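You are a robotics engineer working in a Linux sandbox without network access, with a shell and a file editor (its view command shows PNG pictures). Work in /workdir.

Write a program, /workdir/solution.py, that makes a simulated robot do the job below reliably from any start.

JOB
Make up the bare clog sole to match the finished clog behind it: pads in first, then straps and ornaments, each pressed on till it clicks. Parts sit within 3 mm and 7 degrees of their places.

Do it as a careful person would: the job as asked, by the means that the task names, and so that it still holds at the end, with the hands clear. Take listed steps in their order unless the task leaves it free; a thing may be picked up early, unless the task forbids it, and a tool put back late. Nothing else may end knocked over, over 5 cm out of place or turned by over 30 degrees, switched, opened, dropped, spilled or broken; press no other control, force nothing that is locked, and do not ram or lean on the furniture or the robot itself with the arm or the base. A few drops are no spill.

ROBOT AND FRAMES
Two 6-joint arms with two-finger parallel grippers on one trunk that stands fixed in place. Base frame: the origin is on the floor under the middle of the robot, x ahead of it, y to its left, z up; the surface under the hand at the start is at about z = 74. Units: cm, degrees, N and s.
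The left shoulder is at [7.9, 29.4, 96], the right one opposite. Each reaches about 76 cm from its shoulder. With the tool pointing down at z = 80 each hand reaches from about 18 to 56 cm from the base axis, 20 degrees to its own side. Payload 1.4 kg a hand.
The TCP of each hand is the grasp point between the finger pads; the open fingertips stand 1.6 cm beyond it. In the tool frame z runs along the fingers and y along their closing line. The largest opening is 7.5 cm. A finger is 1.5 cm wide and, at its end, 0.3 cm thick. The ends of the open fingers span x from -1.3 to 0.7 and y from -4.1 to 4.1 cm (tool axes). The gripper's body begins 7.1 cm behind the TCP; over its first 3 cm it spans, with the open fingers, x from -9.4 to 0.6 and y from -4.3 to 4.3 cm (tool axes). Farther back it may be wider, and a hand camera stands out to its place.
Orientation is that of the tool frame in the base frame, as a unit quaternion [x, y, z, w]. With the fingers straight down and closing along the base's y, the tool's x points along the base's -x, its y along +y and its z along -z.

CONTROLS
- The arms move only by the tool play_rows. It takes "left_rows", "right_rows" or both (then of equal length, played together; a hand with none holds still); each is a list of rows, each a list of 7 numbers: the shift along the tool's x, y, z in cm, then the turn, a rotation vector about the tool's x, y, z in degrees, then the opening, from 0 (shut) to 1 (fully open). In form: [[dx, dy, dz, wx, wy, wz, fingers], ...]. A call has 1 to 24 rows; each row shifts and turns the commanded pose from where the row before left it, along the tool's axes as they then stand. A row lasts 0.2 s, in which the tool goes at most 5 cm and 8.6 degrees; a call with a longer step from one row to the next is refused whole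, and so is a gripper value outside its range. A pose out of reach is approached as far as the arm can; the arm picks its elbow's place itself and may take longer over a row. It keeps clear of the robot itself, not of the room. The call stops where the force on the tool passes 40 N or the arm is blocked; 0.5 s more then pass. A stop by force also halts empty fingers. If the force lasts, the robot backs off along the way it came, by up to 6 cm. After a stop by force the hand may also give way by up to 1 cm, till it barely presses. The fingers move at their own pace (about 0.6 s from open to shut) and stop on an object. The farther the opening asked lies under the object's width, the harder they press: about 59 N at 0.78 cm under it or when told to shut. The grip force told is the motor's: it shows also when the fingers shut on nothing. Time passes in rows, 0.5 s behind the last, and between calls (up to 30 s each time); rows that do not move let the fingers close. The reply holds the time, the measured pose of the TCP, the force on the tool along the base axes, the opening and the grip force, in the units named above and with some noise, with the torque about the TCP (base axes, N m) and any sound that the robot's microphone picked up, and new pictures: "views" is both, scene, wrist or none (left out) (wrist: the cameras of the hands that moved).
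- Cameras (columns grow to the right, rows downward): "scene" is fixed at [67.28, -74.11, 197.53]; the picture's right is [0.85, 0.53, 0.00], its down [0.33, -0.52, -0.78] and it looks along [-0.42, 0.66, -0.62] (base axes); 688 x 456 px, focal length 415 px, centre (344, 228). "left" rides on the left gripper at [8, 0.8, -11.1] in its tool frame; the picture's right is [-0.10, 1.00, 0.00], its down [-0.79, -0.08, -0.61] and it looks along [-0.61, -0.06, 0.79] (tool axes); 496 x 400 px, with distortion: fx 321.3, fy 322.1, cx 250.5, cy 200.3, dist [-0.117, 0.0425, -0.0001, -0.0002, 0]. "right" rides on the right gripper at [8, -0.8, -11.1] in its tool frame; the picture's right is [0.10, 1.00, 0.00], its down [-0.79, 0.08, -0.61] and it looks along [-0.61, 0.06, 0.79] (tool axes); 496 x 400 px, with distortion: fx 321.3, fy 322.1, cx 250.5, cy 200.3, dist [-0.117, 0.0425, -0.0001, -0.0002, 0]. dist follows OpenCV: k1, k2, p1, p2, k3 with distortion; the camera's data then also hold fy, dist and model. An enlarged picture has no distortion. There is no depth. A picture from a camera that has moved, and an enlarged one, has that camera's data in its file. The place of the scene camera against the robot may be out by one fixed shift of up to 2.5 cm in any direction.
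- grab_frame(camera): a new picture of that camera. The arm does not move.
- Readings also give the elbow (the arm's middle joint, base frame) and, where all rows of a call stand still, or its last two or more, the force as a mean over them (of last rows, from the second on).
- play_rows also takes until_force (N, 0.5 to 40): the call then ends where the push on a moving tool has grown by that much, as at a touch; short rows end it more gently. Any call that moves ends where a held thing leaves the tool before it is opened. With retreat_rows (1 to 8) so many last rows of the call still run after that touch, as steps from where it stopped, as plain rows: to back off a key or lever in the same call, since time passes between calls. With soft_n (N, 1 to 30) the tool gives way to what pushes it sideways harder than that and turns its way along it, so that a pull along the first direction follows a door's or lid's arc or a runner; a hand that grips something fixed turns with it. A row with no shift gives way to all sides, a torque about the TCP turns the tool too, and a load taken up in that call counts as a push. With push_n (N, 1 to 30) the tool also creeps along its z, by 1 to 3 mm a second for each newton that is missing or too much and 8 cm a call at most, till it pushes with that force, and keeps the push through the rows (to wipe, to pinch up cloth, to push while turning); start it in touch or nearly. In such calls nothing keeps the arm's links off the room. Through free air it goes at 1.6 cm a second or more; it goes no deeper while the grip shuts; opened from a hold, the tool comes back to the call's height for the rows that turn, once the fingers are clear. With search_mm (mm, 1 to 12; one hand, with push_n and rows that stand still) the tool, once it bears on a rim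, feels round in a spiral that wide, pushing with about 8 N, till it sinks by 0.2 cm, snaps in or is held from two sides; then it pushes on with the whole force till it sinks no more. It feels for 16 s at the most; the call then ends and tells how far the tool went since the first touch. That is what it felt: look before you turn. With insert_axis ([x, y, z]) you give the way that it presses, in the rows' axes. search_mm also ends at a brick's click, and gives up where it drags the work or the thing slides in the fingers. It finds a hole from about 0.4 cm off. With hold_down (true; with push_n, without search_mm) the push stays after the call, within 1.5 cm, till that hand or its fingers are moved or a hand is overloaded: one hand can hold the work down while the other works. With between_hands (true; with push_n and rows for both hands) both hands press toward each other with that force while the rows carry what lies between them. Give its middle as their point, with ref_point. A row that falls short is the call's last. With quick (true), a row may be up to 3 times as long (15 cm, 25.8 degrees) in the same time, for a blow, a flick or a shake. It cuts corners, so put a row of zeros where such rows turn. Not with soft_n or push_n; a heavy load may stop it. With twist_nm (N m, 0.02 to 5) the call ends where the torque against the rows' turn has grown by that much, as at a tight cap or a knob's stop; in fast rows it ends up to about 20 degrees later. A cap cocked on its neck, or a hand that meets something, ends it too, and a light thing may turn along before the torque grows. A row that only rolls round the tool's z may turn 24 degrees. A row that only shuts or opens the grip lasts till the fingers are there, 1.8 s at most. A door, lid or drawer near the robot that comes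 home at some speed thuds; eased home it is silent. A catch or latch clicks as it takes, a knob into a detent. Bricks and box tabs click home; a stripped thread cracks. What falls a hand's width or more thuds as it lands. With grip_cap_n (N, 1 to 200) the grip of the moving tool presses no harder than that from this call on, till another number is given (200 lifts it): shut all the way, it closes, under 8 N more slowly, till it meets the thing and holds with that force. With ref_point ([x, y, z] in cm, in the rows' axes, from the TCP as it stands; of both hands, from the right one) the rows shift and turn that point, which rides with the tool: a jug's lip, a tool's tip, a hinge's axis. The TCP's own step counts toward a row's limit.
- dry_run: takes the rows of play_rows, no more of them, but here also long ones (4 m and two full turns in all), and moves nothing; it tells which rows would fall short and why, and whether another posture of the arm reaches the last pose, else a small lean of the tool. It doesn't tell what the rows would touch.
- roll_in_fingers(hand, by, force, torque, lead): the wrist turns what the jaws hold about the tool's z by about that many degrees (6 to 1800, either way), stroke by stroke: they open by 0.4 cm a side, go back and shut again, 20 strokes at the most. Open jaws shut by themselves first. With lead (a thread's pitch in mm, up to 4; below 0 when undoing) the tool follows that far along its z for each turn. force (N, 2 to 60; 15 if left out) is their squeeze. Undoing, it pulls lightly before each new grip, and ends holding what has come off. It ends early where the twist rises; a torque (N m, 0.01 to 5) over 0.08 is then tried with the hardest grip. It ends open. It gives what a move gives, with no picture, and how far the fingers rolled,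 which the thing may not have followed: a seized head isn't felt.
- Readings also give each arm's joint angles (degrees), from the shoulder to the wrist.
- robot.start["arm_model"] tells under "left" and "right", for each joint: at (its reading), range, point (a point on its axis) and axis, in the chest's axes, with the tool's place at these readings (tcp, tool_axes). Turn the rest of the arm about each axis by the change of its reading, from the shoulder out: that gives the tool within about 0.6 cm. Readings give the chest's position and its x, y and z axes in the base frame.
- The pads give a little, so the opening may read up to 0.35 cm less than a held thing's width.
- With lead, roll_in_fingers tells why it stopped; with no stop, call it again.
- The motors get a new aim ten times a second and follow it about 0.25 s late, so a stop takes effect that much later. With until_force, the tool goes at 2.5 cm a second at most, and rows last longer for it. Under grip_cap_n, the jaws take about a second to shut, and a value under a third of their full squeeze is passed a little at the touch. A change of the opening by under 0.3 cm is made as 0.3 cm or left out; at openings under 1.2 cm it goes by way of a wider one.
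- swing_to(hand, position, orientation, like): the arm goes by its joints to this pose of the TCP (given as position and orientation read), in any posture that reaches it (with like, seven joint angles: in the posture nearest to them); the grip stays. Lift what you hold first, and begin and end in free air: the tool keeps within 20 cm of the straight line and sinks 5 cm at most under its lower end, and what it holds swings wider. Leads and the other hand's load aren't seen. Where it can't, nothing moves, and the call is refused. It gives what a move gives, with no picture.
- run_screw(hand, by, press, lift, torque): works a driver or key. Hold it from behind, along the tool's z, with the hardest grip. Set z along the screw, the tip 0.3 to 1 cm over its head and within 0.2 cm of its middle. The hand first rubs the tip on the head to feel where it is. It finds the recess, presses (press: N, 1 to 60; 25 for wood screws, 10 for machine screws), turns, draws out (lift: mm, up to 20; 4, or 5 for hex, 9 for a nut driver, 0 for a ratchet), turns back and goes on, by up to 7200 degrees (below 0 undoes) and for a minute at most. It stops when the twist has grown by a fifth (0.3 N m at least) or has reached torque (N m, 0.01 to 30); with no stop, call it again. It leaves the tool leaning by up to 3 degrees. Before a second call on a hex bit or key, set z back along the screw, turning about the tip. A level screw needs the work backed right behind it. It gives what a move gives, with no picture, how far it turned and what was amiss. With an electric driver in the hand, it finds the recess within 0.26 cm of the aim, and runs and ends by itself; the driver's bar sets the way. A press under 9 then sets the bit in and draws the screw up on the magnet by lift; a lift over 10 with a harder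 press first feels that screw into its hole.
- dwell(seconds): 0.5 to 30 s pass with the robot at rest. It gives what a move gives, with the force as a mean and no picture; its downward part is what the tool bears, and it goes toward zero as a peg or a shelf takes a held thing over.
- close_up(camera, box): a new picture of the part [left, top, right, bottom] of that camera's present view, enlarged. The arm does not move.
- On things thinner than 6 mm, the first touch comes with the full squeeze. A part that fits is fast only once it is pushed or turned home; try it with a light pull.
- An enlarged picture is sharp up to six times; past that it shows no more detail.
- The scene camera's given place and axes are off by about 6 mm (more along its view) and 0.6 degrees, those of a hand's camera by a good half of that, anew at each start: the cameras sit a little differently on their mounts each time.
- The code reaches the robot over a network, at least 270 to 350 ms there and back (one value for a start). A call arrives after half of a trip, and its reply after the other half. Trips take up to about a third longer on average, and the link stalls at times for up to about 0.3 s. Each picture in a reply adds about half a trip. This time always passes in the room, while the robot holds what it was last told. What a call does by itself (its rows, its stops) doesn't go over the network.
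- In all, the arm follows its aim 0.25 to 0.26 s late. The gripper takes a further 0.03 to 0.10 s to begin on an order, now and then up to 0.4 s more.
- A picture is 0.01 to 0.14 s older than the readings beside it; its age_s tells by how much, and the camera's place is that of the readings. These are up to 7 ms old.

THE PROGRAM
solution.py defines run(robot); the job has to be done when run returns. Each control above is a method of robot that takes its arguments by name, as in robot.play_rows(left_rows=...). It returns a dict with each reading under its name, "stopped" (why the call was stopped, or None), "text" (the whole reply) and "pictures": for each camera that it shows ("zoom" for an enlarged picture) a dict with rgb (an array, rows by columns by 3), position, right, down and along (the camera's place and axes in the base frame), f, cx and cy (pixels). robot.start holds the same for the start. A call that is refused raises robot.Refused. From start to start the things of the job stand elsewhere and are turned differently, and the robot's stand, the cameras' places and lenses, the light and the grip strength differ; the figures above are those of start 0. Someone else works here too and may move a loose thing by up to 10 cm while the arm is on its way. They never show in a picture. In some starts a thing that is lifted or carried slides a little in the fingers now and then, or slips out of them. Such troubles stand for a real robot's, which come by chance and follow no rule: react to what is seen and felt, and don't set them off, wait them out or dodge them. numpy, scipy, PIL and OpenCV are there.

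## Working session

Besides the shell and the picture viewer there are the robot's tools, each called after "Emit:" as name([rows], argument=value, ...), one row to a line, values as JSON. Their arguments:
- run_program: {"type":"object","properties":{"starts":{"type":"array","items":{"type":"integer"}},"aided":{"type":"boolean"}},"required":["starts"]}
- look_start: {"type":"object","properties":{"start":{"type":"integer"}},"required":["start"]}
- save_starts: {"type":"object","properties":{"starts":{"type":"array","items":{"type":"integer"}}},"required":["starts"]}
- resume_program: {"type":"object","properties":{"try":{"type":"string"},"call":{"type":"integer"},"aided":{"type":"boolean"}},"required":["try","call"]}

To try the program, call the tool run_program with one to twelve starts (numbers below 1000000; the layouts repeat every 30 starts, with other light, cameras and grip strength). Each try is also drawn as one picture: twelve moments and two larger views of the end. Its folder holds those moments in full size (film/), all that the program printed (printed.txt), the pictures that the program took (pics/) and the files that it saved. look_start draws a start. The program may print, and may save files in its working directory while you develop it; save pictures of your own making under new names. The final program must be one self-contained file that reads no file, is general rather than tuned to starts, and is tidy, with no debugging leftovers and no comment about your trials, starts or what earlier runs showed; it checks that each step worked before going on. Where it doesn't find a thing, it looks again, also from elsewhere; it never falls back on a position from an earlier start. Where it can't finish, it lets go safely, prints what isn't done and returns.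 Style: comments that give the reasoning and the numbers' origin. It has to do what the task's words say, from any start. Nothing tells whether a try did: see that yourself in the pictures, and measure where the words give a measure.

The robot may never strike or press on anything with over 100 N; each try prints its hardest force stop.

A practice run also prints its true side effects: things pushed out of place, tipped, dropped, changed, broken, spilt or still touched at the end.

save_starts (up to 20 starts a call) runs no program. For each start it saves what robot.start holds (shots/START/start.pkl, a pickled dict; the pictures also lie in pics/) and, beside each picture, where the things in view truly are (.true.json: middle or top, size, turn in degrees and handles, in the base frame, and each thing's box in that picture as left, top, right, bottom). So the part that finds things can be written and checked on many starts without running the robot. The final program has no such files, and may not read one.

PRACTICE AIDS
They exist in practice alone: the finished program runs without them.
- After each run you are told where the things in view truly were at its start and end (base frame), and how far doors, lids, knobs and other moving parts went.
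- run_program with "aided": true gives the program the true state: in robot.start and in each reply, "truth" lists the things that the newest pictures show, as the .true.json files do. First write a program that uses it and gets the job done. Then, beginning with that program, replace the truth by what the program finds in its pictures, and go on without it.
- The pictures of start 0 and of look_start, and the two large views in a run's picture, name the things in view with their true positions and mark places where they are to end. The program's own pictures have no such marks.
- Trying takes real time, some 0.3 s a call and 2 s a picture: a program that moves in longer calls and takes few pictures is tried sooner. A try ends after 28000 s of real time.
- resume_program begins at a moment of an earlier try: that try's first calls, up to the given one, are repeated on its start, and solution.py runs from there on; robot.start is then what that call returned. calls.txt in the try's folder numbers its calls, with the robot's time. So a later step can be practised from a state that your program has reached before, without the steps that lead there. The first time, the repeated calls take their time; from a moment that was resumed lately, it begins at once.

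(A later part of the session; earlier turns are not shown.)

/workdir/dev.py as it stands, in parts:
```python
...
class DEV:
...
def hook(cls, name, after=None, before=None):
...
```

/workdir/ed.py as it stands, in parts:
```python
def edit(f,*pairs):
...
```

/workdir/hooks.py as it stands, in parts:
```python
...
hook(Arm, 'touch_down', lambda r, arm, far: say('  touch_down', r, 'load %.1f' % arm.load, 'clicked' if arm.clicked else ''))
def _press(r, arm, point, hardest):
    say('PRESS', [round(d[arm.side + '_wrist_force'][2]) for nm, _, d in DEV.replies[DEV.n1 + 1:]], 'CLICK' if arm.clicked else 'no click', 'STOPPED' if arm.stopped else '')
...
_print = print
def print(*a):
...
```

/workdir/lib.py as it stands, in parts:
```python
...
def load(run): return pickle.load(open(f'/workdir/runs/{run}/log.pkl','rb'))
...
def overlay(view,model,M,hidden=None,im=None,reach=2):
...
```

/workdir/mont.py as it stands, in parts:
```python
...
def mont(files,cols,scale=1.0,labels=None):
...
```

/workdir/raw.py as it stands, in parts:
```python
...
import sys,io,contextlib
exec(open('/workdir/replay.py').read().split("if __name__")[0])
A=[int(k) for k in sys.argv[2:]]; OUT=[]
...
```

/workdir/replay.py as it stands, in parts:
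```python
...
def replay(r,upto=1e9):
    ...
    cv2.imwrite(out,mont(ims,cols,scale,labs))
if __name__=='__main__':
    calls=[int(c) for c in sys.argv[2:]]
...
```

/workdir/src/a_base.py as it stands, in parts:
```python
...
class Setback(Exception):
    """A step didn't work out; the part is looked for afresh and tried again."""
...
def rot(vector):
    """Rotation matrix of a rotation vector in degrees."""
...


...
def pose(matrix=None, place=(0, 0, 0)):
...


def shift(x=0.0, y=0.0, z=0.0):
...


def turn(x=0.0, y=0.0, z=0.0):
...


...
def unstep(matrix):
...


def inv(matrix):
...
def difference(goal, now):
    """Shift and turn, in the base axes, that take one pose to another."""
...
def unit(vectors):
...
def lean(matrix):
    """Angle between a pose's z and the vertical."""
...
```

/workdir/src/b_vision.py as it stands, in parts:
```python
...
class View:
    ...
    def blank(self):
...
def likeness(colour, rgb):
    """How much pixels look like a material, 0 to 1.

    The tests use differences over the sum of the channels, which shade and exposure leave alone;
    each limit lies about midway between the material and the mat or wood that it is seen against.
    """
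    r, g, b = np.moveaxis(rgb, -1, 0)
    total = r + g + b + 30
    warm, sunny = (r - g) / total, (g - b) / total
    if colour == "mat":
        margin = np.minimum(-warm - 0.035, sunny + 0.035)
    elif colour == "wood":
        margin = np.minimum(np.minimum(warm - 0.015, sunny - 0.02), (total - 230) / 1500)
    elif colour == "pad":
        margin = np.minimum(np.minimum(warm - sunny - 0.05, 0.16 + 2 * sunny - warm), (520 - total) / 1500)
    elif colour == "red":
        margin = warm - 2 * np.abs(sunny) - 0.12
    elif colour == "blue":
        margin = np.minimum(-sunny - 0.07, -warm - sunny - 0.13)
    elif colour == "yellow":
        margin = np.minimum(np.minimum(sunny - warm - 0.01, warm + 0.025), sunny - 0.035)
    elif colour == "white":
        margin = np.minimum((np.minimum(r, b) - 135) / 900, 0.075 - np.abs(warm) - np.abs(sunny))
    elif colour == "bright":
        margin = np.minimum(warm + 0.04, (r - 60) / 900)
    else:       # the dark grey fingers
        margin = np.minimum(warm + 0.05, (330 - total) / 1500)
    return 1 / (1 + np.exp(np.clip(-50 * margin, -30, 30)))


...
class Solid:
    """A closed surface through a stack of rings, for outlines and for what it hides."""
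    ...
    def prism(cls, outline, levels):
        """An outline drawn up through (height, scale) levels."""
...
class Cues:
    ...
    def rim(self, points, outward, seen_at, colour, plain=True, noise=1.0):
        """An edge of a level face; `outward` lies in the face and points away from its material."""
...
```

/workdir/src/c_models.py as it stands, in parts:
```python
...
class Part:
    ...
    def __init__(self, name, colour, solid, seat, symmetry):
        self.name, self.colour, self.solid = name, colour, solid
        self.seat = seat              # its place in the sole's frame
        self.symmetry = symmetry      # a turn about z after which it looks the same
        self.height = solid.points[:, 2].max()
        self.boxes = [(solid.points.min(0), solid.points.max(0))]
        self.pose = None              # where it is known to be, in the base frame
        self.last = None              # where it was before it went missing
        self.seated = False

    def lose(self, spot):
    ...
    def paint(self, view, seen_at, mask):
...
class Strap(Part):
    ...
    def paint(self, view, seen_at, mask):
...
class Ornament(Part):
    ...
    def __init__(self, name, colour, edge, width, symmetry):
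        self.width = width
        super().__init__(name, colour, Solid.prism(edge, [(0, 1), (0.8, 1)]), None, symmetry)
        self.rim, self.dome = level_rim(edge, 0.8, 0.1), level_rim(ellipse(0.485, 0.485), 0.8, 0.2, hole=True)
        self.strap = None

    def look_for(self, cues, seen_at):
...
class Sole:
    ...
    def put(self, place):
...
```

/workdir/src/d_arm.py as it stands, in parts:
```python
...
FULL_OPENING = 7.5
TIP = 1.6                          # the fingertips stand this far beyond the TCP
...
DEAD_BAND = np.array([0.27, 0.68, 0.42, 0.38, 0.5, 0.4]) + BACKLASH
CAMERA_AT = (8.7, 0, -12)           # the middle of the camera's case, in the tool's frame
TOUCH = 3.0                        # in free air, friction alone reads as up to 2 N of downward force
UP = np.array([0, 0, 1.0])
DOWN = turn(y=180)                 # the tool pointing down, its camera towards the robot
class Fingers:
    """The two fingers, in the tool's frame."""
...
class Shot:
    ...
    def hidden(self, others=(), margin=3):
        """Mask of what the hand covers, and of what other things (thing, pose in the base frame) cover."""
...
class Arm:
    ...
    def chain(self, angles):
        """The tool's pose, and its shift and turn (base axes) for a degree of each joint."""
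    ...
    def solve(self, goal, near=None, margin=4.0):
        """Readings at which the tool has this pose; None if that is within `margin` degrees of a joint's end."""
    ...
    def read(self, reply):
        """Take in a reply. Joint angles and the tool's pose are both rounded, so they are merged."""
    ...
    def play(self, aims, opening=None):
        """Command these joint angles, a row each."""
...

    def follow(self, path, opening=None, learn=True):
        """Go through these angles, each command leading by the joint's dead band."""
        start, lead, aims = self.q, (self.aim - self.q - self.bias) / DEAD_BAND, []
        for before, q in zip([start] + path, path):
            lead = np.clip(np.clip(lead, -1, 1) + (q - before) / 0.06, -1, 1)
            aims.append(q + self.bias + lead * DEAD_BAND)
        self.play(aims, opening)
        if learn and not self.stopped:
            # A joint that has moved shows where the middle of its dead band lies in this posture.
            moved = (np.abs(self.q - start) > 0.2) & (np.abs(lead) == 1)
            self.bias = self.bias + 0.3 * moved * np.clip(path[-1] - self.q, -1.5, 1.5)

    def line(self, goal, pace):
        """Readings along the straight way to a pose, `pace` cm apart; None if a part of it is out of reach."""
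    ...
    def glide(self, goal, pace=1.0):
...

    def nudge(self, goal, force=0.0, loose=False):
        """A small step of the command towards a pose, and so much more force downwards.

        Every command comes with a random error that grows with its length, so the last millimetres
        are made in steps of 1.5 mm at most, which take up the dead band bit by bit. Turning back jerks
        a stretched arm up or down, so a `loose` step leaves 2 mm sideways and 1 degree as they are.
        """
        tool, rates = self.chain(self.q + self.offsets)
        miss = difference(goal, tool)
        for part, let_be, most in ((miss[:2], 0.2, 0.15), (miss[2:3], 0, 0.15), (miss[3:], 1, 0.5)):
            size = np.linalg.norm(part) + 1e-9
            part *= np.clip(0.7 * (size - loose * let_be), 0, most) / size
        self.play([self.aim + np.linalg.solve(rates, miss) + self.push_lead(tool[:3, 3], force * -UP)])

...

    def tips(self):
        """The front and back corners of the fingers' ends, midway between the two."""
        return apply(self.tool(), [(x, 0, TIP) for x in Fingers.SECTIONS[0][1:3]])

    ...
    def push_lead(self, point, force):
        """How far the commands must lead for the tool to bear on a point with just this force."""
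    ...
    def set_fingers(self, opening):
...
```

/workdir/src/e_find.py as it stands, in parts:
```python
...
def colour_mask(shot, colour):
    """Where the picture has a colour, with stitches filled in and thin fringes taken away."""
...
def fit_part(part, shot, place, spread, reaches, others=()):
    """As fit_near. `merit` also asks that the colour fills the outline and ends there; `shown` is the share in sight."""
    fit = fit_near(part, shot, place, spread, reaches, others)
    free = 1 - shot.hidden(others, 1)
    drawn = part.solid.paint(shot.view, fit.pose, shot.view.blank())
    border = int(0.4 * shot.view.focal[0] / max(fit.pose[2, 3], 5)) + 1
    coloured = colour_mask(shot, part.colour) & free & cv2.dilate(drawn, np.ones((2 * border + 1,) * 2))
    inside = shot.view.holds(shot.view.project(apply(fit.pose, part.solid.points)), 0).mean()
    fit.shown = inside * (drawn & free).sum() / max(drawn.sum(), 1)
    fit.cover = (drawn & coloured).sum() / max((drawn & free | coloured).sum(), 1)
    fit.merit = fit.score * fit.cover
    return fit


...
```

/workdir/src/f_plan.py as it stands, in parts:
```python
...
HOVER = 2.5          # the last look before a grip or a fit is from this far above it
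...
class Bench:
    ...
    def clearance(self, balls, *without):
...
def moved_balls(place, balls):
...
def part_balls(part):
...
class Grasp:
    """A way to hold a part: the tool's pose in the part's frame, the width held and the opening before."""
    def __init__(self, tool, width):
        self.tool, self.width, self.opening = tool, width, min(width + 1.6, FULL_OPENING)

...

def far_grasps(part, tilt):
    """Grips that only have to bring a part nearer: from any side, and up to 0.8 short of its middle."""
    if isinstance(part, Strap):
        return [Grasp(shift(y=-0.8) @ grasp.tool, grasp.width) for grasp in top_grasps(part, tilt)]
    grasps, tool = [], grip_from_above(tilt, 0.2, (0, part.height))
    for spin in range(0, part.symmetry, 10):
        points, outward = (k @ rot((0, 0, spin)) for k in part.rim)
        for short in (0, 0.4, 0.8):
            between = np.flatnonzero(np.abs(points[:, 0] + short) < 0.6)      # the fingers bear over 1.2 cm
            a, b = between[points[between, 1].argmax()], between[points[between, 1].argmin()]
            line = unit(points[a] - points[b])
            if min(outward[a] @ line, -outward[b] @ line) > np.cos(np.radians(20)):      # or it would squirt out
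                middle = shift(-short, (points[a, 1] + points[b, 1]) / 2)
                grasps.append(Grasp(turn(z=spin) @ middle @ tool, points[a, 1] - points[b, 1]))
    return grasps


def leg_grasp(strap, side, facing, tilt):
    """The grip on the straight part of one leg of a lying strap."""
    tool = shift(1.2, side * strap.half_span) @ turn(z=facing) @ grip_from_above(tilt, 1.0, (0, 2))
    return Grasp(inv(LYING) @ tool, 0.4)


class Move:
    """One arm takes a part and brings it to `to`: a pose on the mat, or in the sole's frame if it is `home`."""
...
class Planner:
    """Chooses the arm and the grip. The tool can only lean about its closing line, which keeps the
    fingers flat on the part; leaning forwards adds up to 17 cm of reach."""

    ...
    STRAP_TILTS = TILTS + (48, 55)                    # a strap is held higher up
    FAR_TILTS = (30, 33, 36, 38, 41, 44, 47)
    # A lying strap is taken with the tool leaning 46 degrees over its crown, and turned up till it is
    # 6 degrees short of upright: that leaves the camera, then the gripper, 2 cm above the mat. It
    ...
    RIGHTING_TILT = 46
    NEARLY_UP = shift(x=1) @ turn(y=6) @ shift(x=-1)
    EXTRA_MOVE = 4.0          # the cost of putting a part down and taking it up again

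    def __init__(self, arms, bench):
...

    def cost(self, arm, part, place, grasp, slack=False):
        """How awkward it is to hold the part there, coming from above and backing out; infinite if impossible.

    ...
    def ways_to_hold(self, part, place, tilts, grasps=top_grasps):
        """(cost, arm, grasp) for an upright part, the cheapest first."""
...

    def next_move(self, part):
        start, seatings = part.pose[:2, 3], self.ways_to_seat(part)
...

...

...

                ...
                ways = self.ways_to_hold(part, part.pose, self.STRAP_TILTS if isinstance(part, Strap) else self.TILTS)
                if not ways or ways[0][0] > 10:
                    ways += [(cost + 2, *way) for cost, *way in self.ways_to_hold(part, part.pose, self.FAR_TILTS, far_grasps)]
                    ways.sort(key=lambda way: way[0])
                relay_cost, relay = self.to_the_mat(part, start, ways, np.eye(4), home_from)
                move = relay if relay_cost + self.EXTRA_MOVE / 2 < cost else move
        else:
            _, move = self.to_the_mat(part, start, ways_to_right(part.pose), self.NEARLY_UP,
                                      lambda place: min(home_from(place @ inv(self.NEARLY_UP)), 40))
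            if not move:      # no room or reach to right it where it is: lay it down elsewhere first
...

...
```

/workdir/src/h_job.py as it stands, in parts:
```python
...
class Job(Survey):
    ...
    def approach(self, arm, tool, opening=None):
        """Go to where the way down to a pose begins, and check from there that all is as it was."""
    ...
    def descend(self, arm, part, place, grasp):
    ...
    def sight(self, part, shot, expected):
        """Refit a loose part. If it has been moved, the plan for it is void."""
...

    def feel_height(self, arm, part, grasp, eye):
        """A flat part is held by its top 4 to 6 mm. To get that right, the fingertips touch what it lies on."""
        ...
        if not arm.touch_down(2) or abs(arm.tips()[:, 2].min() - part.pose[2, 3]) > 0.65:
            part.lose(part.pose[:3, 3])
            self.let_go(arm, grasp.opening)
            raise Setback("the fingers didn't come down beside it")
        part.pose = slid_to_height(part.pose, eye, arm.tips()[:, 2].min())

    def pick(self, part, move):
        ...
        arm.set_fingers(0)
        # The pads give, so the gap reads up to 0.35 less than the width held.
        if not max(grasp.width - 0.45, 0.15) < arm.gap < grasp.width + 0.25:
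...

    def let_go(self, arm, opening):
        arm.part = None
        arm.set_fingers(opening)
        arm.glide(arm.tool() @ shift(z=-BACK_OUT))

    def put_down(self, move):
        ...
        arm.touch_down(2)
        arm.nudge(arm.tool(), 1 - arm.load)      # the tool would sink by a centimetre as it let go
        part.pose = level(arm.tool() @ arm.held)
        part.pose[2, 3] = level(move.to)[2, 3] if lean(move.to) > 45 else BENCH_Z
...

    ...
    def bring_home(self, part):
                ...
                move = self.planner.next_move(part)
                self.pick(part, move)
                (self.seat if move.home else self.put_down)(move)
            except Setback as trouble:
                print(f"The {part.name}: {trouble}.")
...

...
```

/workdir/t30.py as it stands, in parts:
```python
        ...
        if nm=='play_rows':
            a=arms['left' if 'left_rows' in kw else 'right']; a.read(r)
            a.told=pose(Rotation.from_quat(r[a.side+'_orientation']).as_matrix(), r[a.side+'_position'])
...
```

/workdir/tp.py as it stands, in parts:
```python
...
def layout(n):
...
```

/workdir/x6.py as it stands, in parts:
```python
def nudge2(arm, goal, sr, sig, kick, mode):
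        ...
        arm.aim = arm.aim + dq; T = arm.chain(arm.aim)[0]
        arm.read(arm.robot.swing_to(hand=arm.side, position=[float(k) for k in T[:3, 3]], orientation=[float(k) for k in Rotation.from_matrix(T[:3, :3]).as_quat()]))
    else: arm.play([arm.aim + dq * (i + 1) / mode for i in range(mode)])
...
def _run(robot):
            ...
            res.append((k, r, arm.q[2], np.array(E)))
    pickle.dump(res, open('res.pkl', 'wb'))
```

```bash
cd /workdir; cat > t38.py <<'E'
import sys,io,contextlib
exec(open('/workdir/replay.py').read().split("if __name__")[0])
D=[]
def post(r,arm,reply):
    if DEV.n>0 and arm.side=='left' and (DEV.replies[-1][0]=='swing_to' or 'left_rows' in DEV.replies[-1][1]):
        rows=DEV.replies[-1][1].get('left_rows',[[0]*7])
        D.append((len(rows),arm.aim.copy(),arm.q.copy(),arm.bias.copy(),arm.chain(arm.q)[1]))
hook(Arm,'read',post)
out={}
for x,runs in (('x5',('022_start1','022_start3')),('x6',('023_start1','023_start3'))):
  exec(open(f'/workdir/{x}.py').read().replace("pickle.dump(res, open('res.pkl', 'wb'))","pass"))
  for run_ in runs:
    DEV.replies=[]; D=[]
    with contextlib.redirect_stdout(io.StringIO()): replay(run_)
    out[run_]=D
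pickle.dump(out,open('/workdir/j.pkl','wb'))
E
python3 t38.py; cat > t40.py <<'E'
from lib import *
np.set_printoptions(precision=2)
J=pickle.load(open('/workdir/j.pkl','rb')); X=[]
for D in J.values():
    for a,b in zip(D,D[1:]):
        if b[0]==1: X.append((b[1]-a[2]-a[3],b[2]-a[2],b[1]-a[1],b[1]-a[2],np.full(6,np.linalg.norm(a[4][:3]@(b[1]-a[1]))),np.full(6,a[2][2])))
X=np.array(X); print(X.shape)
for j in range(5):
    print('J',j+1,'DB',DEAD_BAND[j]); 
    for lo in np.arange(-1.75,1.75,.35)*DEAD_BAND[j]:
        m=(X[:,0,j]>=lo)&(X[:,0,j]<lo+.35*DEAD_BAND[j])&(X[:,5,0]<65)
        if m.sum()>3: print('   %.2f n%d mean %.2f sd %.2f'%(lo+.175*DEAD_BAND[j],m.sum(),X[m,1,j].mean(),X[m,1,j].std()),end=';')
    print()
for lo,hi in((0,.05),(.05,.1),(.1,.16),(.16,.25),(.25,.35),(.35,.5),(.5,2)):
    m=(X[:,4,0]>=lo)&(X[:,4,0]<hi)&(X[:,5,0]<65)
    r=X[m,1]-(X[m,0]-np.clip(X[m,0],-DEAD_BAND,DEAD_BAND)); print(lo,hi,m.sum(),r.std(0))
E
python3 t40.py
```

```text
(1484, 6, 6)
J 1 DB 0.41000000000000003
   -0.65 n14 mean -0.12 sd 0.07;   -0.50 n73 mean -0.06 sd 0.06;   -0.36 n206 mean -0.03 sd 0.04;   -0.22 n187 mean -0.01 sd 0.01;   -0.07 n126 mean -0.00 sd 0.00;   0.07 n148 mean 0.00 sd 0.01;   0.22 n102 mean 0.00 sd 0.01;   0.36 n177 mean 0.02 sd 0.03;   0.50 n94 mean 0.06 sd 0.06;   0.65 n17 mean 0.14 sd 0.08;
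J 2 DB 0.7100000000000001
   -1.12 n28 mean -0.09 sd 0.15;   -0.87 n88 mean -0.07 sd 0.12;   -0.62 n112 mean -0.02 sd 0.08;   -0.37 n157 mean -0.02 sd 0.08;   -0.12 n146 mean -0.01 sd 0.08;   0.12 n134 mean 0.00 sd 0.05;   0.37 n124 mean 0.01 sd 0.06;   0.62 n125 mean 0.03 sd 0.10;   0.87 n114 mean 0.05 sd 0.11;   1.12 n63 mean 0.11 sd 0.19;
J 3 DB 0.43
   -0.68 n40 mean -0.19 sd 0.42;   -0.53 n64 mean -0.10 sd 0.29;   -0.38 n98 mean -0.04 sd 0.28;   -0.23 n98 mean -0.08 sd 0.31;   -0.08 n126 mean 0.02 sd 0.27;   0.08 n129 mean 0.06 sd 0.30;   0.23 n125 mean 0.07 sd 0.40;   0.38 n98 mean 0.14 sd 0.28;   0.53 n71 mean 0.20 sd 0.31;   0.68 n58 mean 0.16 sd 0.24;
J 4 DB 0.42
   -0.66 n75 mean -0.26 sd 0.33;   -0.51 n104 mean -0.17 sd 0.23;   -0.37 n126 mean -0.13 sd 0.23;   -0.22 n143 mean -0.08 sd 0.24;   -0.07 n137 mean -0.06 sd 0.24;   0.07 n104 mean 0.03 sd 0.22;   0.22 n91 mean 0.09 sd 0.23;   0.37 n81 mean 0.13 sd 0.25;   0.51 n66 mean 0.21 sd 0.30;   0.66 n40 mean 0.23 sd 0.29;
J 5 DB 0.59
   -0.93 n8 mean -0.27 sd 0.25;   -0.72 n37 mean -0.21 sd 0.18;   -0.52 n104 mean -0.05 sd 0.08;   -0.31 n204 mean -0.02 sd 0.04;   -0.10 n235 mean -0.00 sd 0.02;   0.10 n230 mean 0.01 sd 0.03;   0.31 n181 mean 0.02 sd 0.05;   0.52 n109 mean 0.06 sd 0.09;   0.72 n31 mean 0.18 sd 0.17;   0.93 n4 mean 0.20 sd 0.22;
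0 0.05 114 [0.04 0.16 0.25 0.16 0.07 0.06]
0.05 0.1 147 [0.03 0.2  0.4  0.27 0.04 0.08]
0.1 0.16 234 [0.04 0.19 0.33 0.25 0.08 0.06]
0.16 0.25 287 [0.04 0.19 0.41 0.31 0.07 0.07]
0.25 0.35 129 [0.04 0.15 0.42 0.3  0.1  0.06]
0.35 0.5 121 [0.04 0.15 0.45 0.34 0.08 0.07]
0.5 2 116 [0.04 0.17 0.41 0.33 0.09 0.08]
```

```bash
cd /workdir; cp -r src src_021; grep -n -B3 -A3 "flower.*REJECTED" runs/021_start21/log.txt runs/021_start24/log.txt | cut -c1-200 | head -40; cat > t41.py <<'E'
import sys,io,contextlib
exec(open('/workdir/replay.py').read().split("if __name__")[0])
ims=[];labs=[];OUT=[]
_fp=fit_part
def fit_part(part,shot,place,*a):
    f=_fp(part,shot,place,*a)
    if DEV.n in W:
        OUT.append('%d %s score %.2f cover %.2f shown %.2f %s'%(DEV.n,part.name,f.score,f.cover,f.shown,unstep(inv(place)@f.place)))
        im=overlay(shot.view,part,f.pose,shot.hidden(a[2] if len(a)>2 else ())); 
        c,_=cv2.findContours(colour_mask(shot,part.colour),cv2.RETR_LIST,cv2.CHAIN_APPROX_NONE); cv2.drawContours(im,c,-1,(255,0,0),1); ims.append(im); labs.append(DEV.n)
    return f
for r,W in(('021_start21',(728,731)),('021_start24',(669,672))):
    DEV.replies=[]
    with contextlib.redirect_stdout(io.StringIO()): replay(r,max(W))
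_print('\n'.join(OUT)); cv2.imwrite('v/a.png',mont(ims[:6],3,1,labs[:6]))
E
python3 t41.py
```

```text
runs/021_start21/log.txt-250-[724 872s] MEASURE brass ornament [0.17 0.48] score 0.80
runs/021_start21/log.txt-251-[724 872s] MOVE flower ornament [40.26 -6.26] lean 0 left tilt 41 width 2.7 home
runs/021_start21/log.txt-252-[728 878s]   confirm flower ornament [40.61 -6.55 74.28] lean 1 vs truth [ 1.26 -1.98  0.33] yaw -3.7/-92.0 tilt 0
runs/021_start21/log.txt:253:[731 881s]   confirm flower ornament [40.54 -6.66 74.29] REJECTED
runs/021_start21/log.txt:254:[732 881s]   confirm flower ornament [40.58 -6.74 74.25] REJECTED
runs/021_start21/log.txt-255-[732 881s] PRINT The flower ornament: it was not where it had been seen.
runs/021_start21/log.txt-256-[736 887s]   confirm flower ornament [40.6  -6.62 74.15] lean 0 vs truth [ 1.16 -1.91  0.44] yaw 55.9/-92.0 tilt 0
runs/021_start21/log.txt-257-[736 887s] MOVE flower ornament [40.56 -6.52] lean 0 left tilt 36 width 2.7 home
--
runs/021_start24/log.txt-260-[664 783s] MEASURE brass ornament [0.09 0.29] score 0.77
runs/021_start24/log.txt-261-[664 783s] MOVE flower ornament [45.14 -8.59] lean 0 left tilt 30 width 2.7 home
runs/021_start24/log.txt-262-[669 794s]   confirm flower ornament [45.4  -8.9  74.13] lean 0 vs truth [-0.08  0.12  0.21] yaw 9.2/-81.0 tilt 0
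runs/021_start24/log.txt:263:[672 797s]   confirm flower ornament [45.2  -8.92 74.25] REJECTED
runs/021_start24/log.txt:264:[673 797s]   confirm flower ornament [45.23 -8.97 74.22] REJECTED
runs/021_start24/log.txt-265-[673 797s] PRINT The flower ornament: it was not where it had been seen.
runs/021_start24/log.txt-266-[678 809s]   confirm flower ornament [44.89 -8.84 74.11] lean 1 vs truth [-0.58  0.22  0.1 ] yaw 9.1/-81.0 tilt 0
runs/021_start24/log.txt-267-[678 809s] MOVE flower ornament [44.91 -8.78] lean 1 right tilt 30 width 2.7 home
728 flower ornament score 0.96 cover 0.56 shown 1.00 [ 0.06 -0.03 -0.    0.02 -0.17 -0.08]
731 flower ornament score 0.96 cover 0.46 shown 1.00 [ 0.05 -0.06 -0.03 -0.37 -0.14 -0.21]
731 flower ornament score 0.97 cover 0.47 shown 1.00 [-0.51  1.15  0.24 -0.49 -0.22 -3.66]
731 flower ornament score 0.98 cover 0.47 shown 1.00 [ 0.44  1.19  0.25 -0.42  0.28 11.2 ]
669 flower ornament score 0.96 cover 0.61 shown 1.00 [ 0.02  0.01  0.04 -0.23 -0.03 -0.03]
672 flower ornament score 0.96 cover 0.44 shown 1.00 [ 0.04 -0.04 -0.02 -0.2   0.06 -0.07]
672 flower ornament score 1.00 cover 0.50 shown 1.00 [-0.45  0.72  0.22 -0.48 -0.18  9.02]
672 flower ornament score 1.00 cover 0.50 shown 1.00 [-0.24  0.81  0.22 -0.48 -0.17 -5.92]
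```

View /workdir/v/a.png

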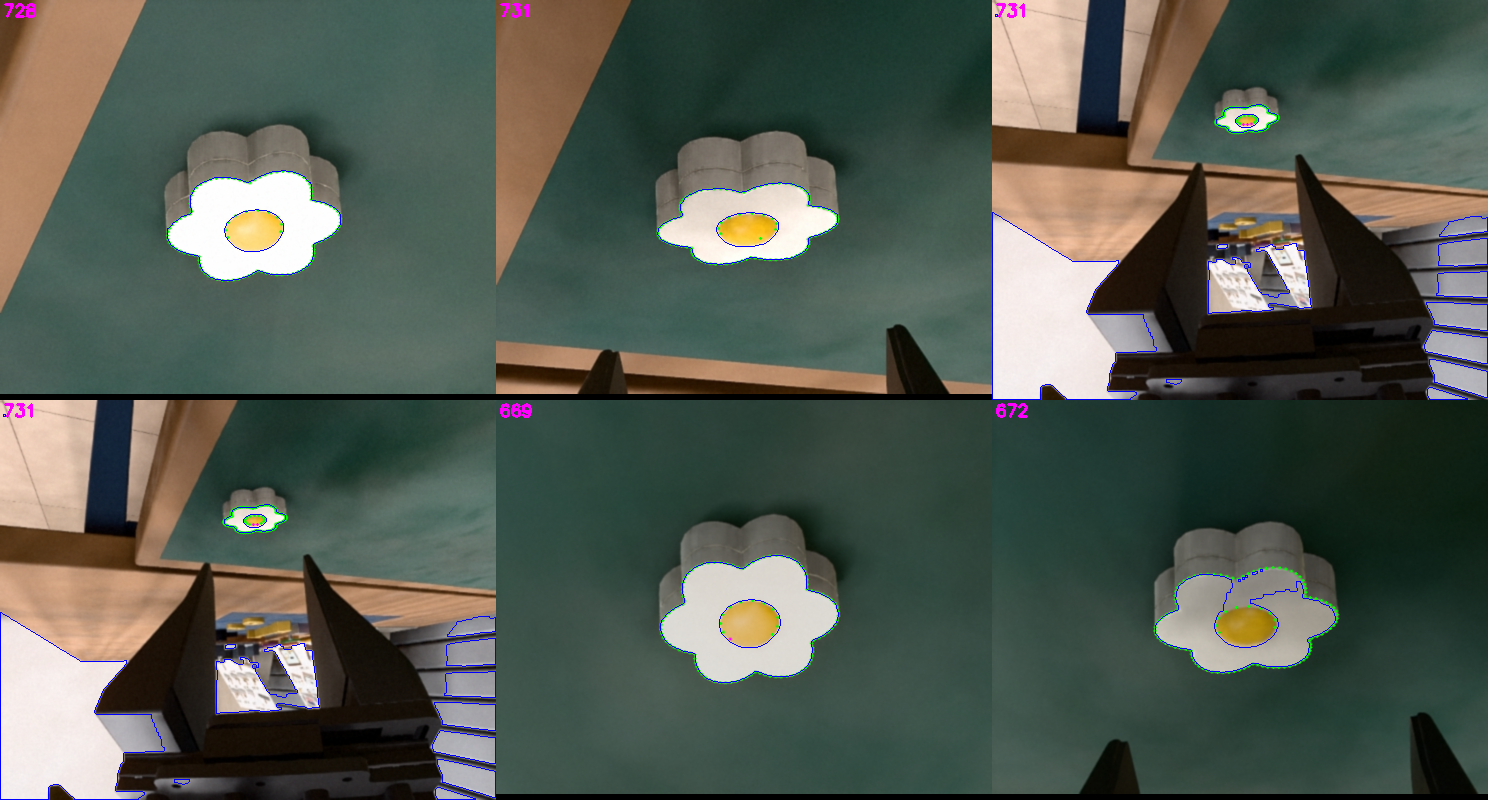

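```bash
cd /workdir; grep -h -E "PRINT" runs/020_*/log.txt runs/021_*/log.txt | sed -E 's/^\[[0-9]+ [0-9]+s\] PRINT //' | sort | uniq -c | sort -rn; grep -l -i "slip" runs/*/log.txt runs/*/printed.txt; grep -h TEXT runs/02[01]_*/log.txt | sed -E 's/^\[[0-9]+ [0-9]+s\] +TEXT //' | cut -c1-90 | sort | uniq -c | sort -rn | head; grep -E "held|off " runs/021_start24/log.txt | awk -F'[][ ]' '$2>730 && $2<860' | cut -c1-120 | awk 'NR%2==1' | head -40
```

```text
     14 The long pad: no arm reaches it.
     13 The round pad: no arm reaches it.
      5 The clog is made up.
      4 The round pad: the fingers didn't shut on it as they should.
      4 The brass ornament: it didn't go into its hole.
      2 The flower ornament: it was not where it had been seen.
      1 The round pad: it doesn't sit right.
      1 The round pad: it didn't go into its hole.
      1 The red strap: the way down is no longer free.
      1 The long pad: the fingers didn't shut on it as they should.
      1 The flower ornament: it is out of reach.
      1 The brass ornament: it slipped out of the fingers.
      1 Stopped: the round pad could not be seated.
      1 Stopped: the long pad could not be seated.
      1 Not done: round pad, yellow strap, red strap, blue strap, brass ornament, brass ornament, flower ornament.
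      1 Not done: long pad, round pad, yellow strap, red strap, blue strap, brass ornament, brass ornament, flower ornament.
runs/020_start2/log.txt
runs/020_start2/printed.txt
     30 heard: snap
      1 stopped in row 3 (left hand): the held thing left the tool; the commanded pose is now the 
[759 903s]   held gap 1.64 [-0.46 -0.01  0.17  0.16 -2.52 -0.05] score 0.91 vs truth [-0.13 -0.27  0.08] yaw -3.4/-1.0 t
[768 913s]   held gap 1.64 [-0.44 -0.02  0.17  0.12 -3.41 -0.02] score 0.86 vs truth [ 0.02 -0.02  0.06] yaw 23.6/26.0 t
[769 915s]     off [-0.07  0.09  0.39 -0.36 -0.14 -0.37] load -2.0
[771 917s]     off [ 0.05 -0.08  1.27 -0.64 -0.38 -0.38] load -1.2
[775 919s]   held gap 1.64 [-0.44 -0.02  0.17  0.11 -3.58 -0.01] score 0.88 vs truth [ 0.06  0.02 -0.01] yaw 23.9/26.0 t
[776 921s]     off [-0.05  0.04  1.08  0.21 -0.07 -0.06] load -0.5
[778 923s]     off [-0.04  0.02  0.84  0.19 -0.08 -0.06] load 1.2
[782 925s]   held gap 1.64 [-0.43 -0.02  0.17  0.15 -3.6  -0.02] score 0.88 vs truth [-0.01 -0.01 -0.02] yaw 24.1/26.0 t
[783 927s]     off [-0.04 -0.09  0.55 -0.03  0.01  0.13] load 0.5
[785 929s]     off [-0.01 -0.15  0.38 -0.2  -0.07 -0.04] load 2.0
[789 931s]   held gap 1.64 [-0.43 -0.02  0.17  0.14 -3.92 -0.01] score 0.86 vs truth [-0.01  0.08 -0.06] yaw 24.0/26.0 t
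[790 934s]     off [-0.16  0.04  0.43 -0.25 -0.06 -0.03] load -0.8
[792 936s]     off [-0.01 -0.08  0.38 -0.28 -0.09  0.02] load 0.2
[796 938s]   held gap 1.64 [-0.43 -0.02  0.17  0.13 -4.01  0.  ] score 0.86 vs truth [ 0.03  0.02 -0.07] yaw 24.0/26.0 t
[797 940s]     off [-0.03 -0.06  0.37 -0.16  0.04  0.02] load 0.1
[799 942s]     off [-0.02 -0.06  0.37 -0.17  0.02  0.03] load 2.6
[803 944s]   held gap 1.64 [-0.42 -0.02  0.17  0.16 -4.07 -0.01] score 0.88 vs truth [ 0.06  0.04 -0.11] yaw 23.7/25.0 t
[804 946s]     off [ 0.04 -0.09  0.4  -0.3  -0.1  -0.3 ] load 2.9
[806 948s]     off [ 0.05 -0.09  0.39 -0.28 -0.11 -0.28] load 1.5
[810 950s]   held gap 1.64 [-0.42 -0.02  0.17  0.17 -4.12 -0.01] score 0.88 vs truth [ 0.11  0.04 -0.08] yaw 24.0/26.0 t
[813 956s]     off [ 0.26 -0.17  0.44 -0.3  -0.39  0.17] load 0.2
[815 958s]     off [ 0.14  0.04  0.54  0.15 -0.16  0.21] load -1.5
[819 960s]   held gap 1.64 [-0.42 -0.02  0.17  0.13 -4.19  0.01] score 0.86 vs truth [ 0.09  0.1  -0.03] yaw 24.2/26.0 t
[820 962s]     off [ 0.1   0.03  0.34 -0.11 -0.32  0.21] load -1.4
[822 964s]     off [ 0.13 -0.02  0.41 -0.24 -0.33  0.07] load 1.7
[826 966s]   held gap 1.64 [-0.41 -0.02  0.17  0.09 -4.54  0.02] score 0.86 vs truth [ 0.01  0.08 -0.12] yaw 24.1/26.0 t
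[827 968s]     off [ 0.16 -0.    0.41 -0.01 -0.2   0.01] load 1.6
[829 970s]     off [ 0.12 -0.04  0.39 -0.09 -0.09 -0.03] load 4.1
[833 972s]   held gap 1.64 [-0.41 -0.02  0.17  0.1  -4.63  0.01] score 0.84 vs truth [-0.03 -0.01 -0.15] yaw 23.9/25.0 t
[834 974s]     off [ 0.2  -0.01  0.46 -0.47 -0.21 -0.08] load 3.9
[836 976s]     off [ 0.1   0.11  0.44 -0.23  0.03  0.22] load 0.3
[840 979s]   held gap 1.64 [-0.41 -0.02  0.17  0.08 -4.69  0.01] score 0.86 vs truth [-0.02  0.05 -0.08] yaw 24.2/26.0 t
[841 981s]     off [-0.07  0.17  0.41  0.13  0.25  0.17] load -0.4
[843 983s]     off [-0.09  0.13  0.38  0.04 -0.23  0.11] load 4.0
[847 985s]   held gap 1.64 [-0.41 -0.02  0.17  0.08 -4.72  0.02] score 0.86 vs truth [ 0.08 -0.06 -0.09] yaw 24.0/25.0 t
[848 987s]     off [-0.   -0.13  0.41 -0.2  -0.45 -0.01] load -1.0
[850 989s]     off [-0.   -0.19  0.38 -0.17 -0.33 -0.06] load 4.8
```

```bash
cd /workdir; grep -E "held" runs/021_start24/log.txt | awk -F'[][ ]' '$2>730 && $2<1000' | sed -E 's/.*gap [0-9.]+ //; s/ +/ /g' | awk 'NR%3==1'; grep -B14 -A12 "slipped" runs/020_start2/log.txt | cut -c1-150 | sed -E 's/ +/ /g'
```

```text
[-0.46 -0.01 0.17 0.16 -2.52 -0.05] score 0.91 vs truth [-0.13 -0.27 0.08] yaw -3.4/-1.0 tilt 1
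[-0.44 -0.02 0.17 0.11 -3.58 -0.01] score 0.88 vs truth [ 0.06 0.02 -0.01] yaw 23.9/26.0 tilt 0
[-0.43 -0.02 0.17 0.13 -4.01 0. ] score 0.86 vs truth [ 0.03 0.02 -0.07] yaw 24.0/26.0 tilt 1
[-0.42 -0.02 0.17 0.13 -4.19 0.01] score 0.86 vs truth [ 0.09 0.1 -0.03] yaw 24.2/26.0 tilt 1
[-0.41 -0.02 0.17 0.08 -4.69 0.01] score 0.86 vs truth [-0.02 0.05 -0.08] yaw 24.2/26.0 tilt 2
[-0.39 -0.02 0.23 -0.3 -2.05 0.19] score 0.73 vs truth [0.13 0.01 0.01] yaw 54.2/55.0 tilt 1
[-0.39 -0.03 0.23 -0.5 -2.04 0.27] score 0.76 vs truth [ 0.05 -0. -0.08] yaw 53.9/54.0 tilt 1
[-0.39 -0.04 0.23 -0.6 -2.06 0.3 ] score 0.73 vs truth [-0. 0.01 -0.15] yaw 54.0/54.0 tilt 1
[-0.39 -0.04 0.23 -0.61 -2.12 0.27] score 0.73 vs truth [ 0.04 -0.01 -0.09] yaw 54.0/54.0 tilt 2
[-0.39 -0.04 0.23 -0.63 -2.44 0.26] score 0.73 vs truth [ 0.11 0.06 -0.07] yaw 54.1/54.0 tilt 0
[504 681s] off [ 0.07 0.09 0.63 0.25 -0.3 -0.18] load 0.9
[507 682s] held gap 1.91 [-0.03 0. 0.55 -0.12 1.31 0.31] score 0.82 vs truth [0.58 0.15 0.06] yaw 85.1/-95.0 tilt 1
[507 682s] sole [52.42 14.47 77.42] -94.7 score 0.88 vs truth [0.63 0.27 0.02] yaw -94.7/-95.0 tilt 0
[507 682s] off [ 0.01 0.02 0.16 0.08 -0.24 -0.18] load -0.3
[507 682s] IN blue strap steps 9
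[512 689s] touch_down True load 3.1 
[517 695s] TEXT heard: snap
[518 697s] PRESS [6, 6, 11, 14, 16, 2] CLICK 
[518 697s] let go, load 1.8 gap 1.91
[522 700s] MEASURE blue strap [0.07 0.75] score 0.96
[522 700s] MOVE brass ornament [ 30.36 -11.32] lean 1 left tilt 17 width 1.7 home
[525 706s] confirm brass ornament [ 30.31 -11.32 74.28] lean 1 vs truth [ 0.52 -0.03 0.68] yaw 34.9/-75.0 tilt 0
[528 708s] confirm brass ornament [ 29.96 -11.06 74.77] lean 1 vs truth [0.3 0. 0.79] yaw 34.1/-75.0 tilt 0
[535 719s] TEXT stopped in row 3 (left hand): the held thing left the tool; the commanded pose is now the measured one
[535 719s] PRINT The brass ornament: it slipped out of the fingers.
[540 728s] confirm brass ornament [ 29.66 -11.15 74.01] lean 0 vs truth [0.3 0.05 0.25] yaw 11.6/-71.0 tilt 0
[540 728s] MOVE brass ornament [ 29.6 -11.15] lean 0 left tilt 0 width 1.7 home
[544 738s] confirm brass ornament [ 29.68 -11.41 74.33] lean 1 vs truth [ 0.45 -0.13 0.76] yaw 14.3/-71.0 tilt 0
[547 741s] confirm brass ornament [ 29.73 -11.35 74.89] lean 1 vs truth [ 0.46 -0.16 1.02] yaw 14.6/-71.0 tilt 0
[565 761s] held gap 1.50 [ 0.21 0.02 0.02 -0.05 -0.06 0.03] score 0.78 vs truth [0.45 0.05 0.89] yaw 11.8/-65.0 tilt 1
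[570 770s] held gap 1.50 [ 0.2 0.03 0.05 -0.08 0.29 0.02] score 0.43 vs truth [0.56 0.06 0.35] yaw -154.6/129.0 tilt 1
[570 770s] sole [52.37 14.48 77.49] -94.9 score 0.97 vs truth [0.57 0.27 0.09] yaw -94.9/-95.0 tilt 0
[572 773s] sole [52.38 14.45 77.46] -94.9 score 0.96 vs truth [0.58 0.24 0.06] yaw -94.9/-95.0 tilt 0
[575 775s] held gap 1.50 [ 0.2 0.03 0.04 -0.06 0.11 0.03] score 0.78 vs truth [ 0.5 -0.01 0.32] yaw -154.8/129.0 tilt 1
[575 775s] sole [52.37 14.44 77.48] -94.9 score 0.95 vs truth [0.57 0.23 0.08] yaw -94.9/-95.0 tilt 0
[575 775s] off [-0.12 -0.01 1.2 0. 0.21 0.1 ] load 0.6
[576 777s] off [-0.02 -0.09 0.88 -0.16 0.06 0.08] load 0.5
```

```bash
cd /workdir; cat > /tmp/e1.py <<'E'
from ed import edit
edit('src/d_arm.py',
 ("""    def follow(self, path, opening=None, learn=True):
        \"\"\"Go through these angles, each command leading by the joint's dead band.\"\"\"
        start, lead, aims = self.q, (self.aim - self.q - self.bias) / DEAD_BAND, []
        for before, q in zip([start] + path, path):
            lead = np.clip(np.clip(lead, -1, 1) + (q - before) / 0.06, -1, 1)
""", """    def lead(self):
        \"\"\"Where each command lies in its joint's dead band, from -1 to 1.\"\"\"
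        return np.clip((self.aim - self.q - self.bias) / DEAD_BAND, -1, 1)

    def follow(self, path, opening=None, learn=True):
        \"\"\"Go through these angles, each command leading by the joint's dead band.\"\"\"
        start, lead, aims = self.q, self.lead(), []
        for before, q in zip([start] + path, path):
            lead = np.clip(lead + (q - before) / 0.06, -1, 1)
"""),
 (("    def nudge(self", "    def tips(self)"), '''    def nudge(self, goal, force=0.0):
        """A small step of the command towards a pose, and so much more force downwards.

        While it moves, the arm wavers by about a millimetre, which a stretched elbow turns into several.
        So the steps are short, and the nimble wrist does more of them than the sticky shoulder, at the
        price of a degree or so of lean. A joint that has to move also takes up a third of its dead band.
        """
        tool, rates = self.chain(self.q + self.offsets)
        miss, weights = difference(goal, tool), 1 / np.array([0.03, 0.03, 0.03, 0.3, 0.3, 0.15])
        for part, most in ((miss[:2], 0.15), (miss[2:3], 0.15), (miss[3:], 1.0)):
            part *= min(0.7, most / (np.linalg.norm(part) + 1e-9))
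        weighted = rates * weights[:, None]
        change = np.linalg.solve(weighted.T @ weighted + np.diag(1 / NIMBLE ** 2), weighted.T @ (weights * miss))
        needed = np.abs(change) * np.linalg.norm(rates[:3], axis=0) > 0.03
        change += needed * (np.sign(change) - self.lead()) * DEAD_BAND / 3
        self.play([self.aim + change + self.push_lead(tool[:3, 3], force * -UP)])

    def relax(self):
        """Bring the commands well inside the dead bands, so that nothing jumps when the fingers shut or open."""
        self.play([self.q + self.bias + 0.6 * self.lead() * DEAD_BAND] * 2)

    def settle_at(self, goal):
        """Come to rest within 1 mm of a pose's height and 2 mm of its place; tells whether it did."""
        relaxed = False
        for _ in range(40):
            miss = difference(goal, self.tool())
            there = abs(miss[2]) < 0.1 and np.linalg.norm(miss[:2]) < 0.2
            if there and relaxed or self.load > 3 * TOUCH:
                return there
            relaxed = there
            self.relax() if there else self.nudge(goal)
        return False

    def touch_down(self, farthest):
        """Go straight down till the tool bears on something; tells whether it did within so many cm."""
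        start, fell = self.tool(), np.inf
        for _ in range(40):
            sunk = start[2, 3] - self.tool()[2, 3]
            if self.load > TOUCH and fell < 0.07 or self.clicked or sunk > farthest:
                break
            self.nudge(shift(z=-sunk - 0.3) @ start)
            fell = start[2, 3] - self.tool()[2, 3] - sunk
        return self.load > TOUCH

'''),
 ("CAMERA_AT = (8.7, 0, -12)           #", "NIMBLE = np.array([0.3, 0.3, 0.35, 1, 1, 1])      # how freely each joint is used for small steps\nCAMERA_AT = (8.7, 0, -12)          #"),
)
edit('src/b_vision.py', ("(np.minimum(r, b) - 135) / 900", "(np.minimum(r, b) - 105) / 900"))
edit('src/e_find.py',
 ("""    fit.cover = (drawn & coloured).sum() / max((drawn & free | coloured).sum(), 1)
""", """    face = part.face.paint(shot.view, fit.pose, shot.view.blank()) & free
    fit.cover = (face & coloured).sum() / max((face | coloured & (1 - drawn)).sum(), 1)
"""))
edit('src/c_models.py',
 ("""        self.seat = seat              #""", """        self.face = solid             # what of it always shows its colour
        self.seat = seat              #"""),
 ("""        self.strap = None
""", """        self.face, self.strap = Solid.prism(edge, [(0.75, 1), (0.8, 1)]), None
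"""))
edit('src/f_plan.py',
 (("def far_grasps(", "def leg_grasp("), '''def fingertip_holds(part, tilt):
    """The shut fingertips on a flat part's top, 0.9 inside its near edge, for drawing it nearer."""
    holds = []
    for spin in range(0, part.symmetry, 15):
        edge = (part.rim[0] @ rot((0, 0, spin)))
        edge = edge[edge[:, 0].argmin(), :2]
        tip = shift(*edge * max(1 - 0.9 / np.linalg.norm(edge), 0), part.height)
        holds.append(Grasp(turn(z=spin) @ tip @ turn(y=-tilt) @ DOWN @ shift(-Fingers.SECTIONS[0][1], 0, -TIP), 0))
    return holds


'''),
 ("self.tool, self.width, self.opening = tool, width, min(width + 1.6, FULL_OPENING)", "self.tool, self.width, self.opening = tool, width, width and min(width + 1.6, FULL_OPENING)"),
 ("    FAR_TILTS = (30, 33, 36, 38, 41, 44, 47)\n", "    DRAG_TILTS = (36, 41, 44, 47)\n"),
 (("                if not ways or ways[0][0] > 10:", "                relay_cost"), ""),
 ("""                move = relay if relay_cost + self.EXTRA_MOVE / 2 < cost else move
""", """                move = relay if relay_cost + self.EXTRA_MOVE / 2 < cost else move
                if not isinstance(part, Strap) and (not move or ways[0][0] > self.AWKWARD):
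                    move = self.way_to_drag(part) or move
"""),
 ("    EXTRA_MOVE = 4.0 ", "    AWKWARD = 12.0            # rather than by a grip that costs more, a flat part is drawn nearer\n    EXTRA_MOVE = 4.0 "),
 ("    def next_move(self, part):", '''    def way_to_drag(self, part):
        """A move that draws a flat part 6 cm over the mat, about towards the arm's shoulder."""
        for _, arm, hold in self.ways_to_hold(part, part.pose, self.DRAG_TILTS, fingertip_holds)[:6]:
            towards = unit((arm.points[0] - part.pose[:3, 3]) * (1, 1, 0))
            for swerve in (0, -25, 25, -50, 50):
                places = [shift(*rot((0, 0, swerve)) @ towards * length) @ part.pose for length in (2, 4, 6)]
                if all(self.bench.clearance(moved_balls(place, part_balls(part)), part) > 1
                       and self.cost(arm, part, place, hold) < np.inf for place in places):
                    return Move(arm, hold, places[-1], False)
        return None

    def next_move(self, part):'''),
)
edit('src/h_job.py',
 (("    def feel_height(", "        # The pads give, so the gap"), '''    def feel_height(self, arm, part, grasp):
        """A flat part is held by its top 4 to 6 mm. To get that right, the fingertips touch what it lies on."""
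        arm.glide(shift(z=0.2) @ part.pose @ grasp.tool)
        if not arm.touch_down(2) or abs(arm.tips()[:, 2].min() - part.pose[2, 3]) > 0.65:
            self.give_up(arm, part, grasp, "the fingers didn't come down beside it")
        part.pose[2, 3] = arm.tips()[:, 2].min()

    def give_up(self, arm, part, grasp, trouble):
        part.lose(part.pose[:3, 3])
        self.let_go(arm, grasp.opening)
        raise Setback(trouble)

    def come_over(self, part, move):
        """Bring the hand to HOVER above a loose part, looking at it twice on the way."""
        arm, grasp, planned = move.arm, move.grasp, part.pose
        arm.clicked = False
        self.sight(part, self.approach(arm, planned @ grasp.tool, grasp.opening), planned)
        self.sight(part, self.descend(arm, part, part.pose, grasp), part.pose)

    def drag(self, part, move):
        """The rubber fingertips grip better than the mat does, so 6 N on its top take a flat part along."""
        arm, way = move.arm, shift(*(move.to - part.pose)[:3, 3])
        self.come_over(part, move)
        arm.glide(shift(z=0.5) @ part.pose @ move.grasp.tool)
        path = arm.touch_down(1.5) and arm.line(way @ arm.tool(), 0.5)
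        if path:
            lead = arm.push_lead(arm.tips()[0], -6 * UP)
            arm.play([q + arm.bias + lead for q in path[:1] + path])
        part.lose((way @ part.pose)[:3, 3])
        self.let_go(arm, 0)

    def pick(self, part, move):
        arm, grasp = move.arm, move.grasp
        self.come_over(part, move)
        if isinstance(part, Strap):
            arm.glide(part.pose @ grasp.tool)
        else:
            self.feel_height(arm, part, grasp)
        goal = part.pose @ grasp.tool
        if not arm.settle_at(goal):
            self.give_up(arm, part, grasp, "the fingers didn't come to rest beside it")
        arm.set_fingers(0)
'''),
 ("""            part.lose(part.pose[:3, 3])
            self.let_go(arm, grasp.opening)
            raise Setback("the fingers didn't shut on it as they should")
""", """            self.give_up(arm, part, grasp, "the fingers didn't shut on it as they should")
"""),
 ("""        arm.part = None
        arm.set_fingers(opening)
""", """        arm.relax()
        arm.part = None
        arm.set_fingers(opening)
"""),
 ("        arm.nudge(arm.tool(), 1 - arm.load)      # the tool would sink by a centimetre as it let go\n", ""),
 ("""                self.pick(part, move)
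                (self.seat if move.home else self.put_down)(move)
""", """                if move.grasp.width:
                    self.pick(part, move)
                    (self.seat if move.home else self.put_down)(move)
                else:
                    self.drag(part, move)
"""),
)
E
python3 /tmp/e1.py && sed -i 's/def _press(r/hook(Arm, "settle_at", lambda r, arm, goal: say("  settle", r, "steps", DEV.n - DEV.n2, difference(arm.tool(), goal)), lambda *a: setattr(DEV, "n2", DEV.n))\ndef _press(r/' hooks.py && ./build.sh dev && python3 tp.py 0 8 13 19 21 22 24 25
```

```text
0 sole [46. 14.] -10 lo:R0>L0(58) ro:R36>L0(98) ye:L16(43) re:L0(58) bl:L0(74) br:L0(57) br:L16(57) fl:L8(56) 9s
8 sole [47. 16.] -90 lo:L23(87) ro:L36(127) ye:L16(81) re:L46>L0(60) bl:L0>R46>L0(66) br:L0(62) br:L0(57) fl:L0(67) 13s
13 sole [59.  8.] -94 lo:R41(44) ro:R36>L23(55) ye:L16>L36(45) re:L48>L36(58) bl:L30(53) br:L30(53) br:R36(57) fl:L36(46) 11s
19 sole [54.  8.] -86 lo:R47>R41(70) ro:R8>L8(55) ye:L30(51) re:L23(50) bl:L16(45) br:L23(64) br:L30(55) fl:L23(49) 9s
21 sole [59. 18.] -107 lo:L41(93) ro:R41>L41(89) ye:L36(84) re:L30(75) bl:L23(59) br:L23(56) br:L23(57) fl:L16(51) 8s
22 sole [48. 16.] -86 lo:L16(83) ro:R36>L0(89) ye:L16(74) re:L23(92) bl:L46>L0(63) br:L30(107) br:L0(60) fl:R8>L0(60) 12s
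24 sole [55.  6.] -96 lo:R30(48) ro:R30>L16(54) ye:FAIL re:L30(58) bl:L23(51) br:L23(50) br:R23(51) fl:R30(51) 9s
25 sole [54. 15.] -84 lo:L30(78) ro:R47>L36(108) ye:L23(54) re:L8>R46>L23(66) bl:L16(61) br:R0>L0(53) br:L23(53) ? 18s
```

```bash
cd /workdir; cat > t42.py <<'E'
from tp import *
arms,b=layout(19); P=Planner(arms,b); b.pattern=[]; b.sole.put(shift(30,-30,77.4)); b.mat_outline=np.array([[[0,-90]],[[200,-90]],[[200,90]],[[0,90]]],np.float32)
for p in b.parts: p.pose=None
P.arms=arms[:1]
for p,tilts,g in ((b.straps[0],P.STRAP_TILTS[-4:],top_grasps),(b.straps[1],P.STRAP_TILTS[-4:]+(62,),top_grasps),(b.pads[0],(36,41,44),top_grasps),(b.pads[1],(36,41,44),top_grasps),(b.pads[1],P.DRAG_TILTS,fingertip_holds),(b.pads[0],P.DRAG_TILTS,fingertip_holds),(b.ornaments[0],(36,41,44),top_grasps),(b.ornaments[0],P.DRAG_TILTS,fingertip_holds)):
    out=[]
    for yaw in range(0,180 if p.symmetry==180 else 1,15):
        lo,hi,w=45,80,None
        for _ in range(7):
            r=(lo+hi)/2; W=P.ways_to_hold(p,shift(6,30)@turn(z=-10)@shift(r,0,74)@turn(z=yaw),tilts,g)
            if W: lo=r; w=W[0]
            else: hi=r
        out.append('%.1f(%.0f)'%(lo,180-lean(w[2].tool)) if w else '-')
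    print(p.name,g.__name__,' '.join(out))
E
python3 t42.py
```

```text
yellow strap top_grasps 50.7(36) 55.1(48) 61.1(55) 65.5(55) 68.5(55) 70.2(55) 71.0(55) 70.2(55) 68.5(55) 65.5(55) 61.1(55) 55.1(48)
red strap top_grasps 50.5(36) 54.8(48) 61.1(55) 65.5(55) 68.5(55) 70.2(55) 70.7(55) 70.2(55) 68.5(55) 65.5(55) 61.1(55) 54.8(48)
long pad top_grasps 67.4(44) 66.9(44) 65.5(44) 63.0(44) 65.5(44) 66.9(44) 67.4(44) 66.9(44) 65.5(44) 63.0(44) 65.5(44) 66.9(44)
round pad top_grasps 67.4(44) 66.9(44) 65.5(44) 63.0(44) 65.5(44) 66.9(44) 67.4(44) 66.9(44) 65.5(44) 63.0(44) 65.5(44) 66.9(44)
round pad fingertip_holds 70.2(47) 70.2(47) 69.9(47) 69.9(47) 69.9(47) 69.6(47) 69.6(47) 69.6(47) 69.9(47) 69.9(47) 69.9(47) 70.2(47)
long pad fingertip_holds 70.7(47) 70.7(47) 70.4(47) 70.2(47) 69.9(47) 69.6(47) 69.6(47) 69.6(47) 69.9(47) 70.2(47) 70.4(47) 70.7(47)
brass ornament top_grasps 67.4(44)
brass ornament fingertip_holds 68.5(47)
```

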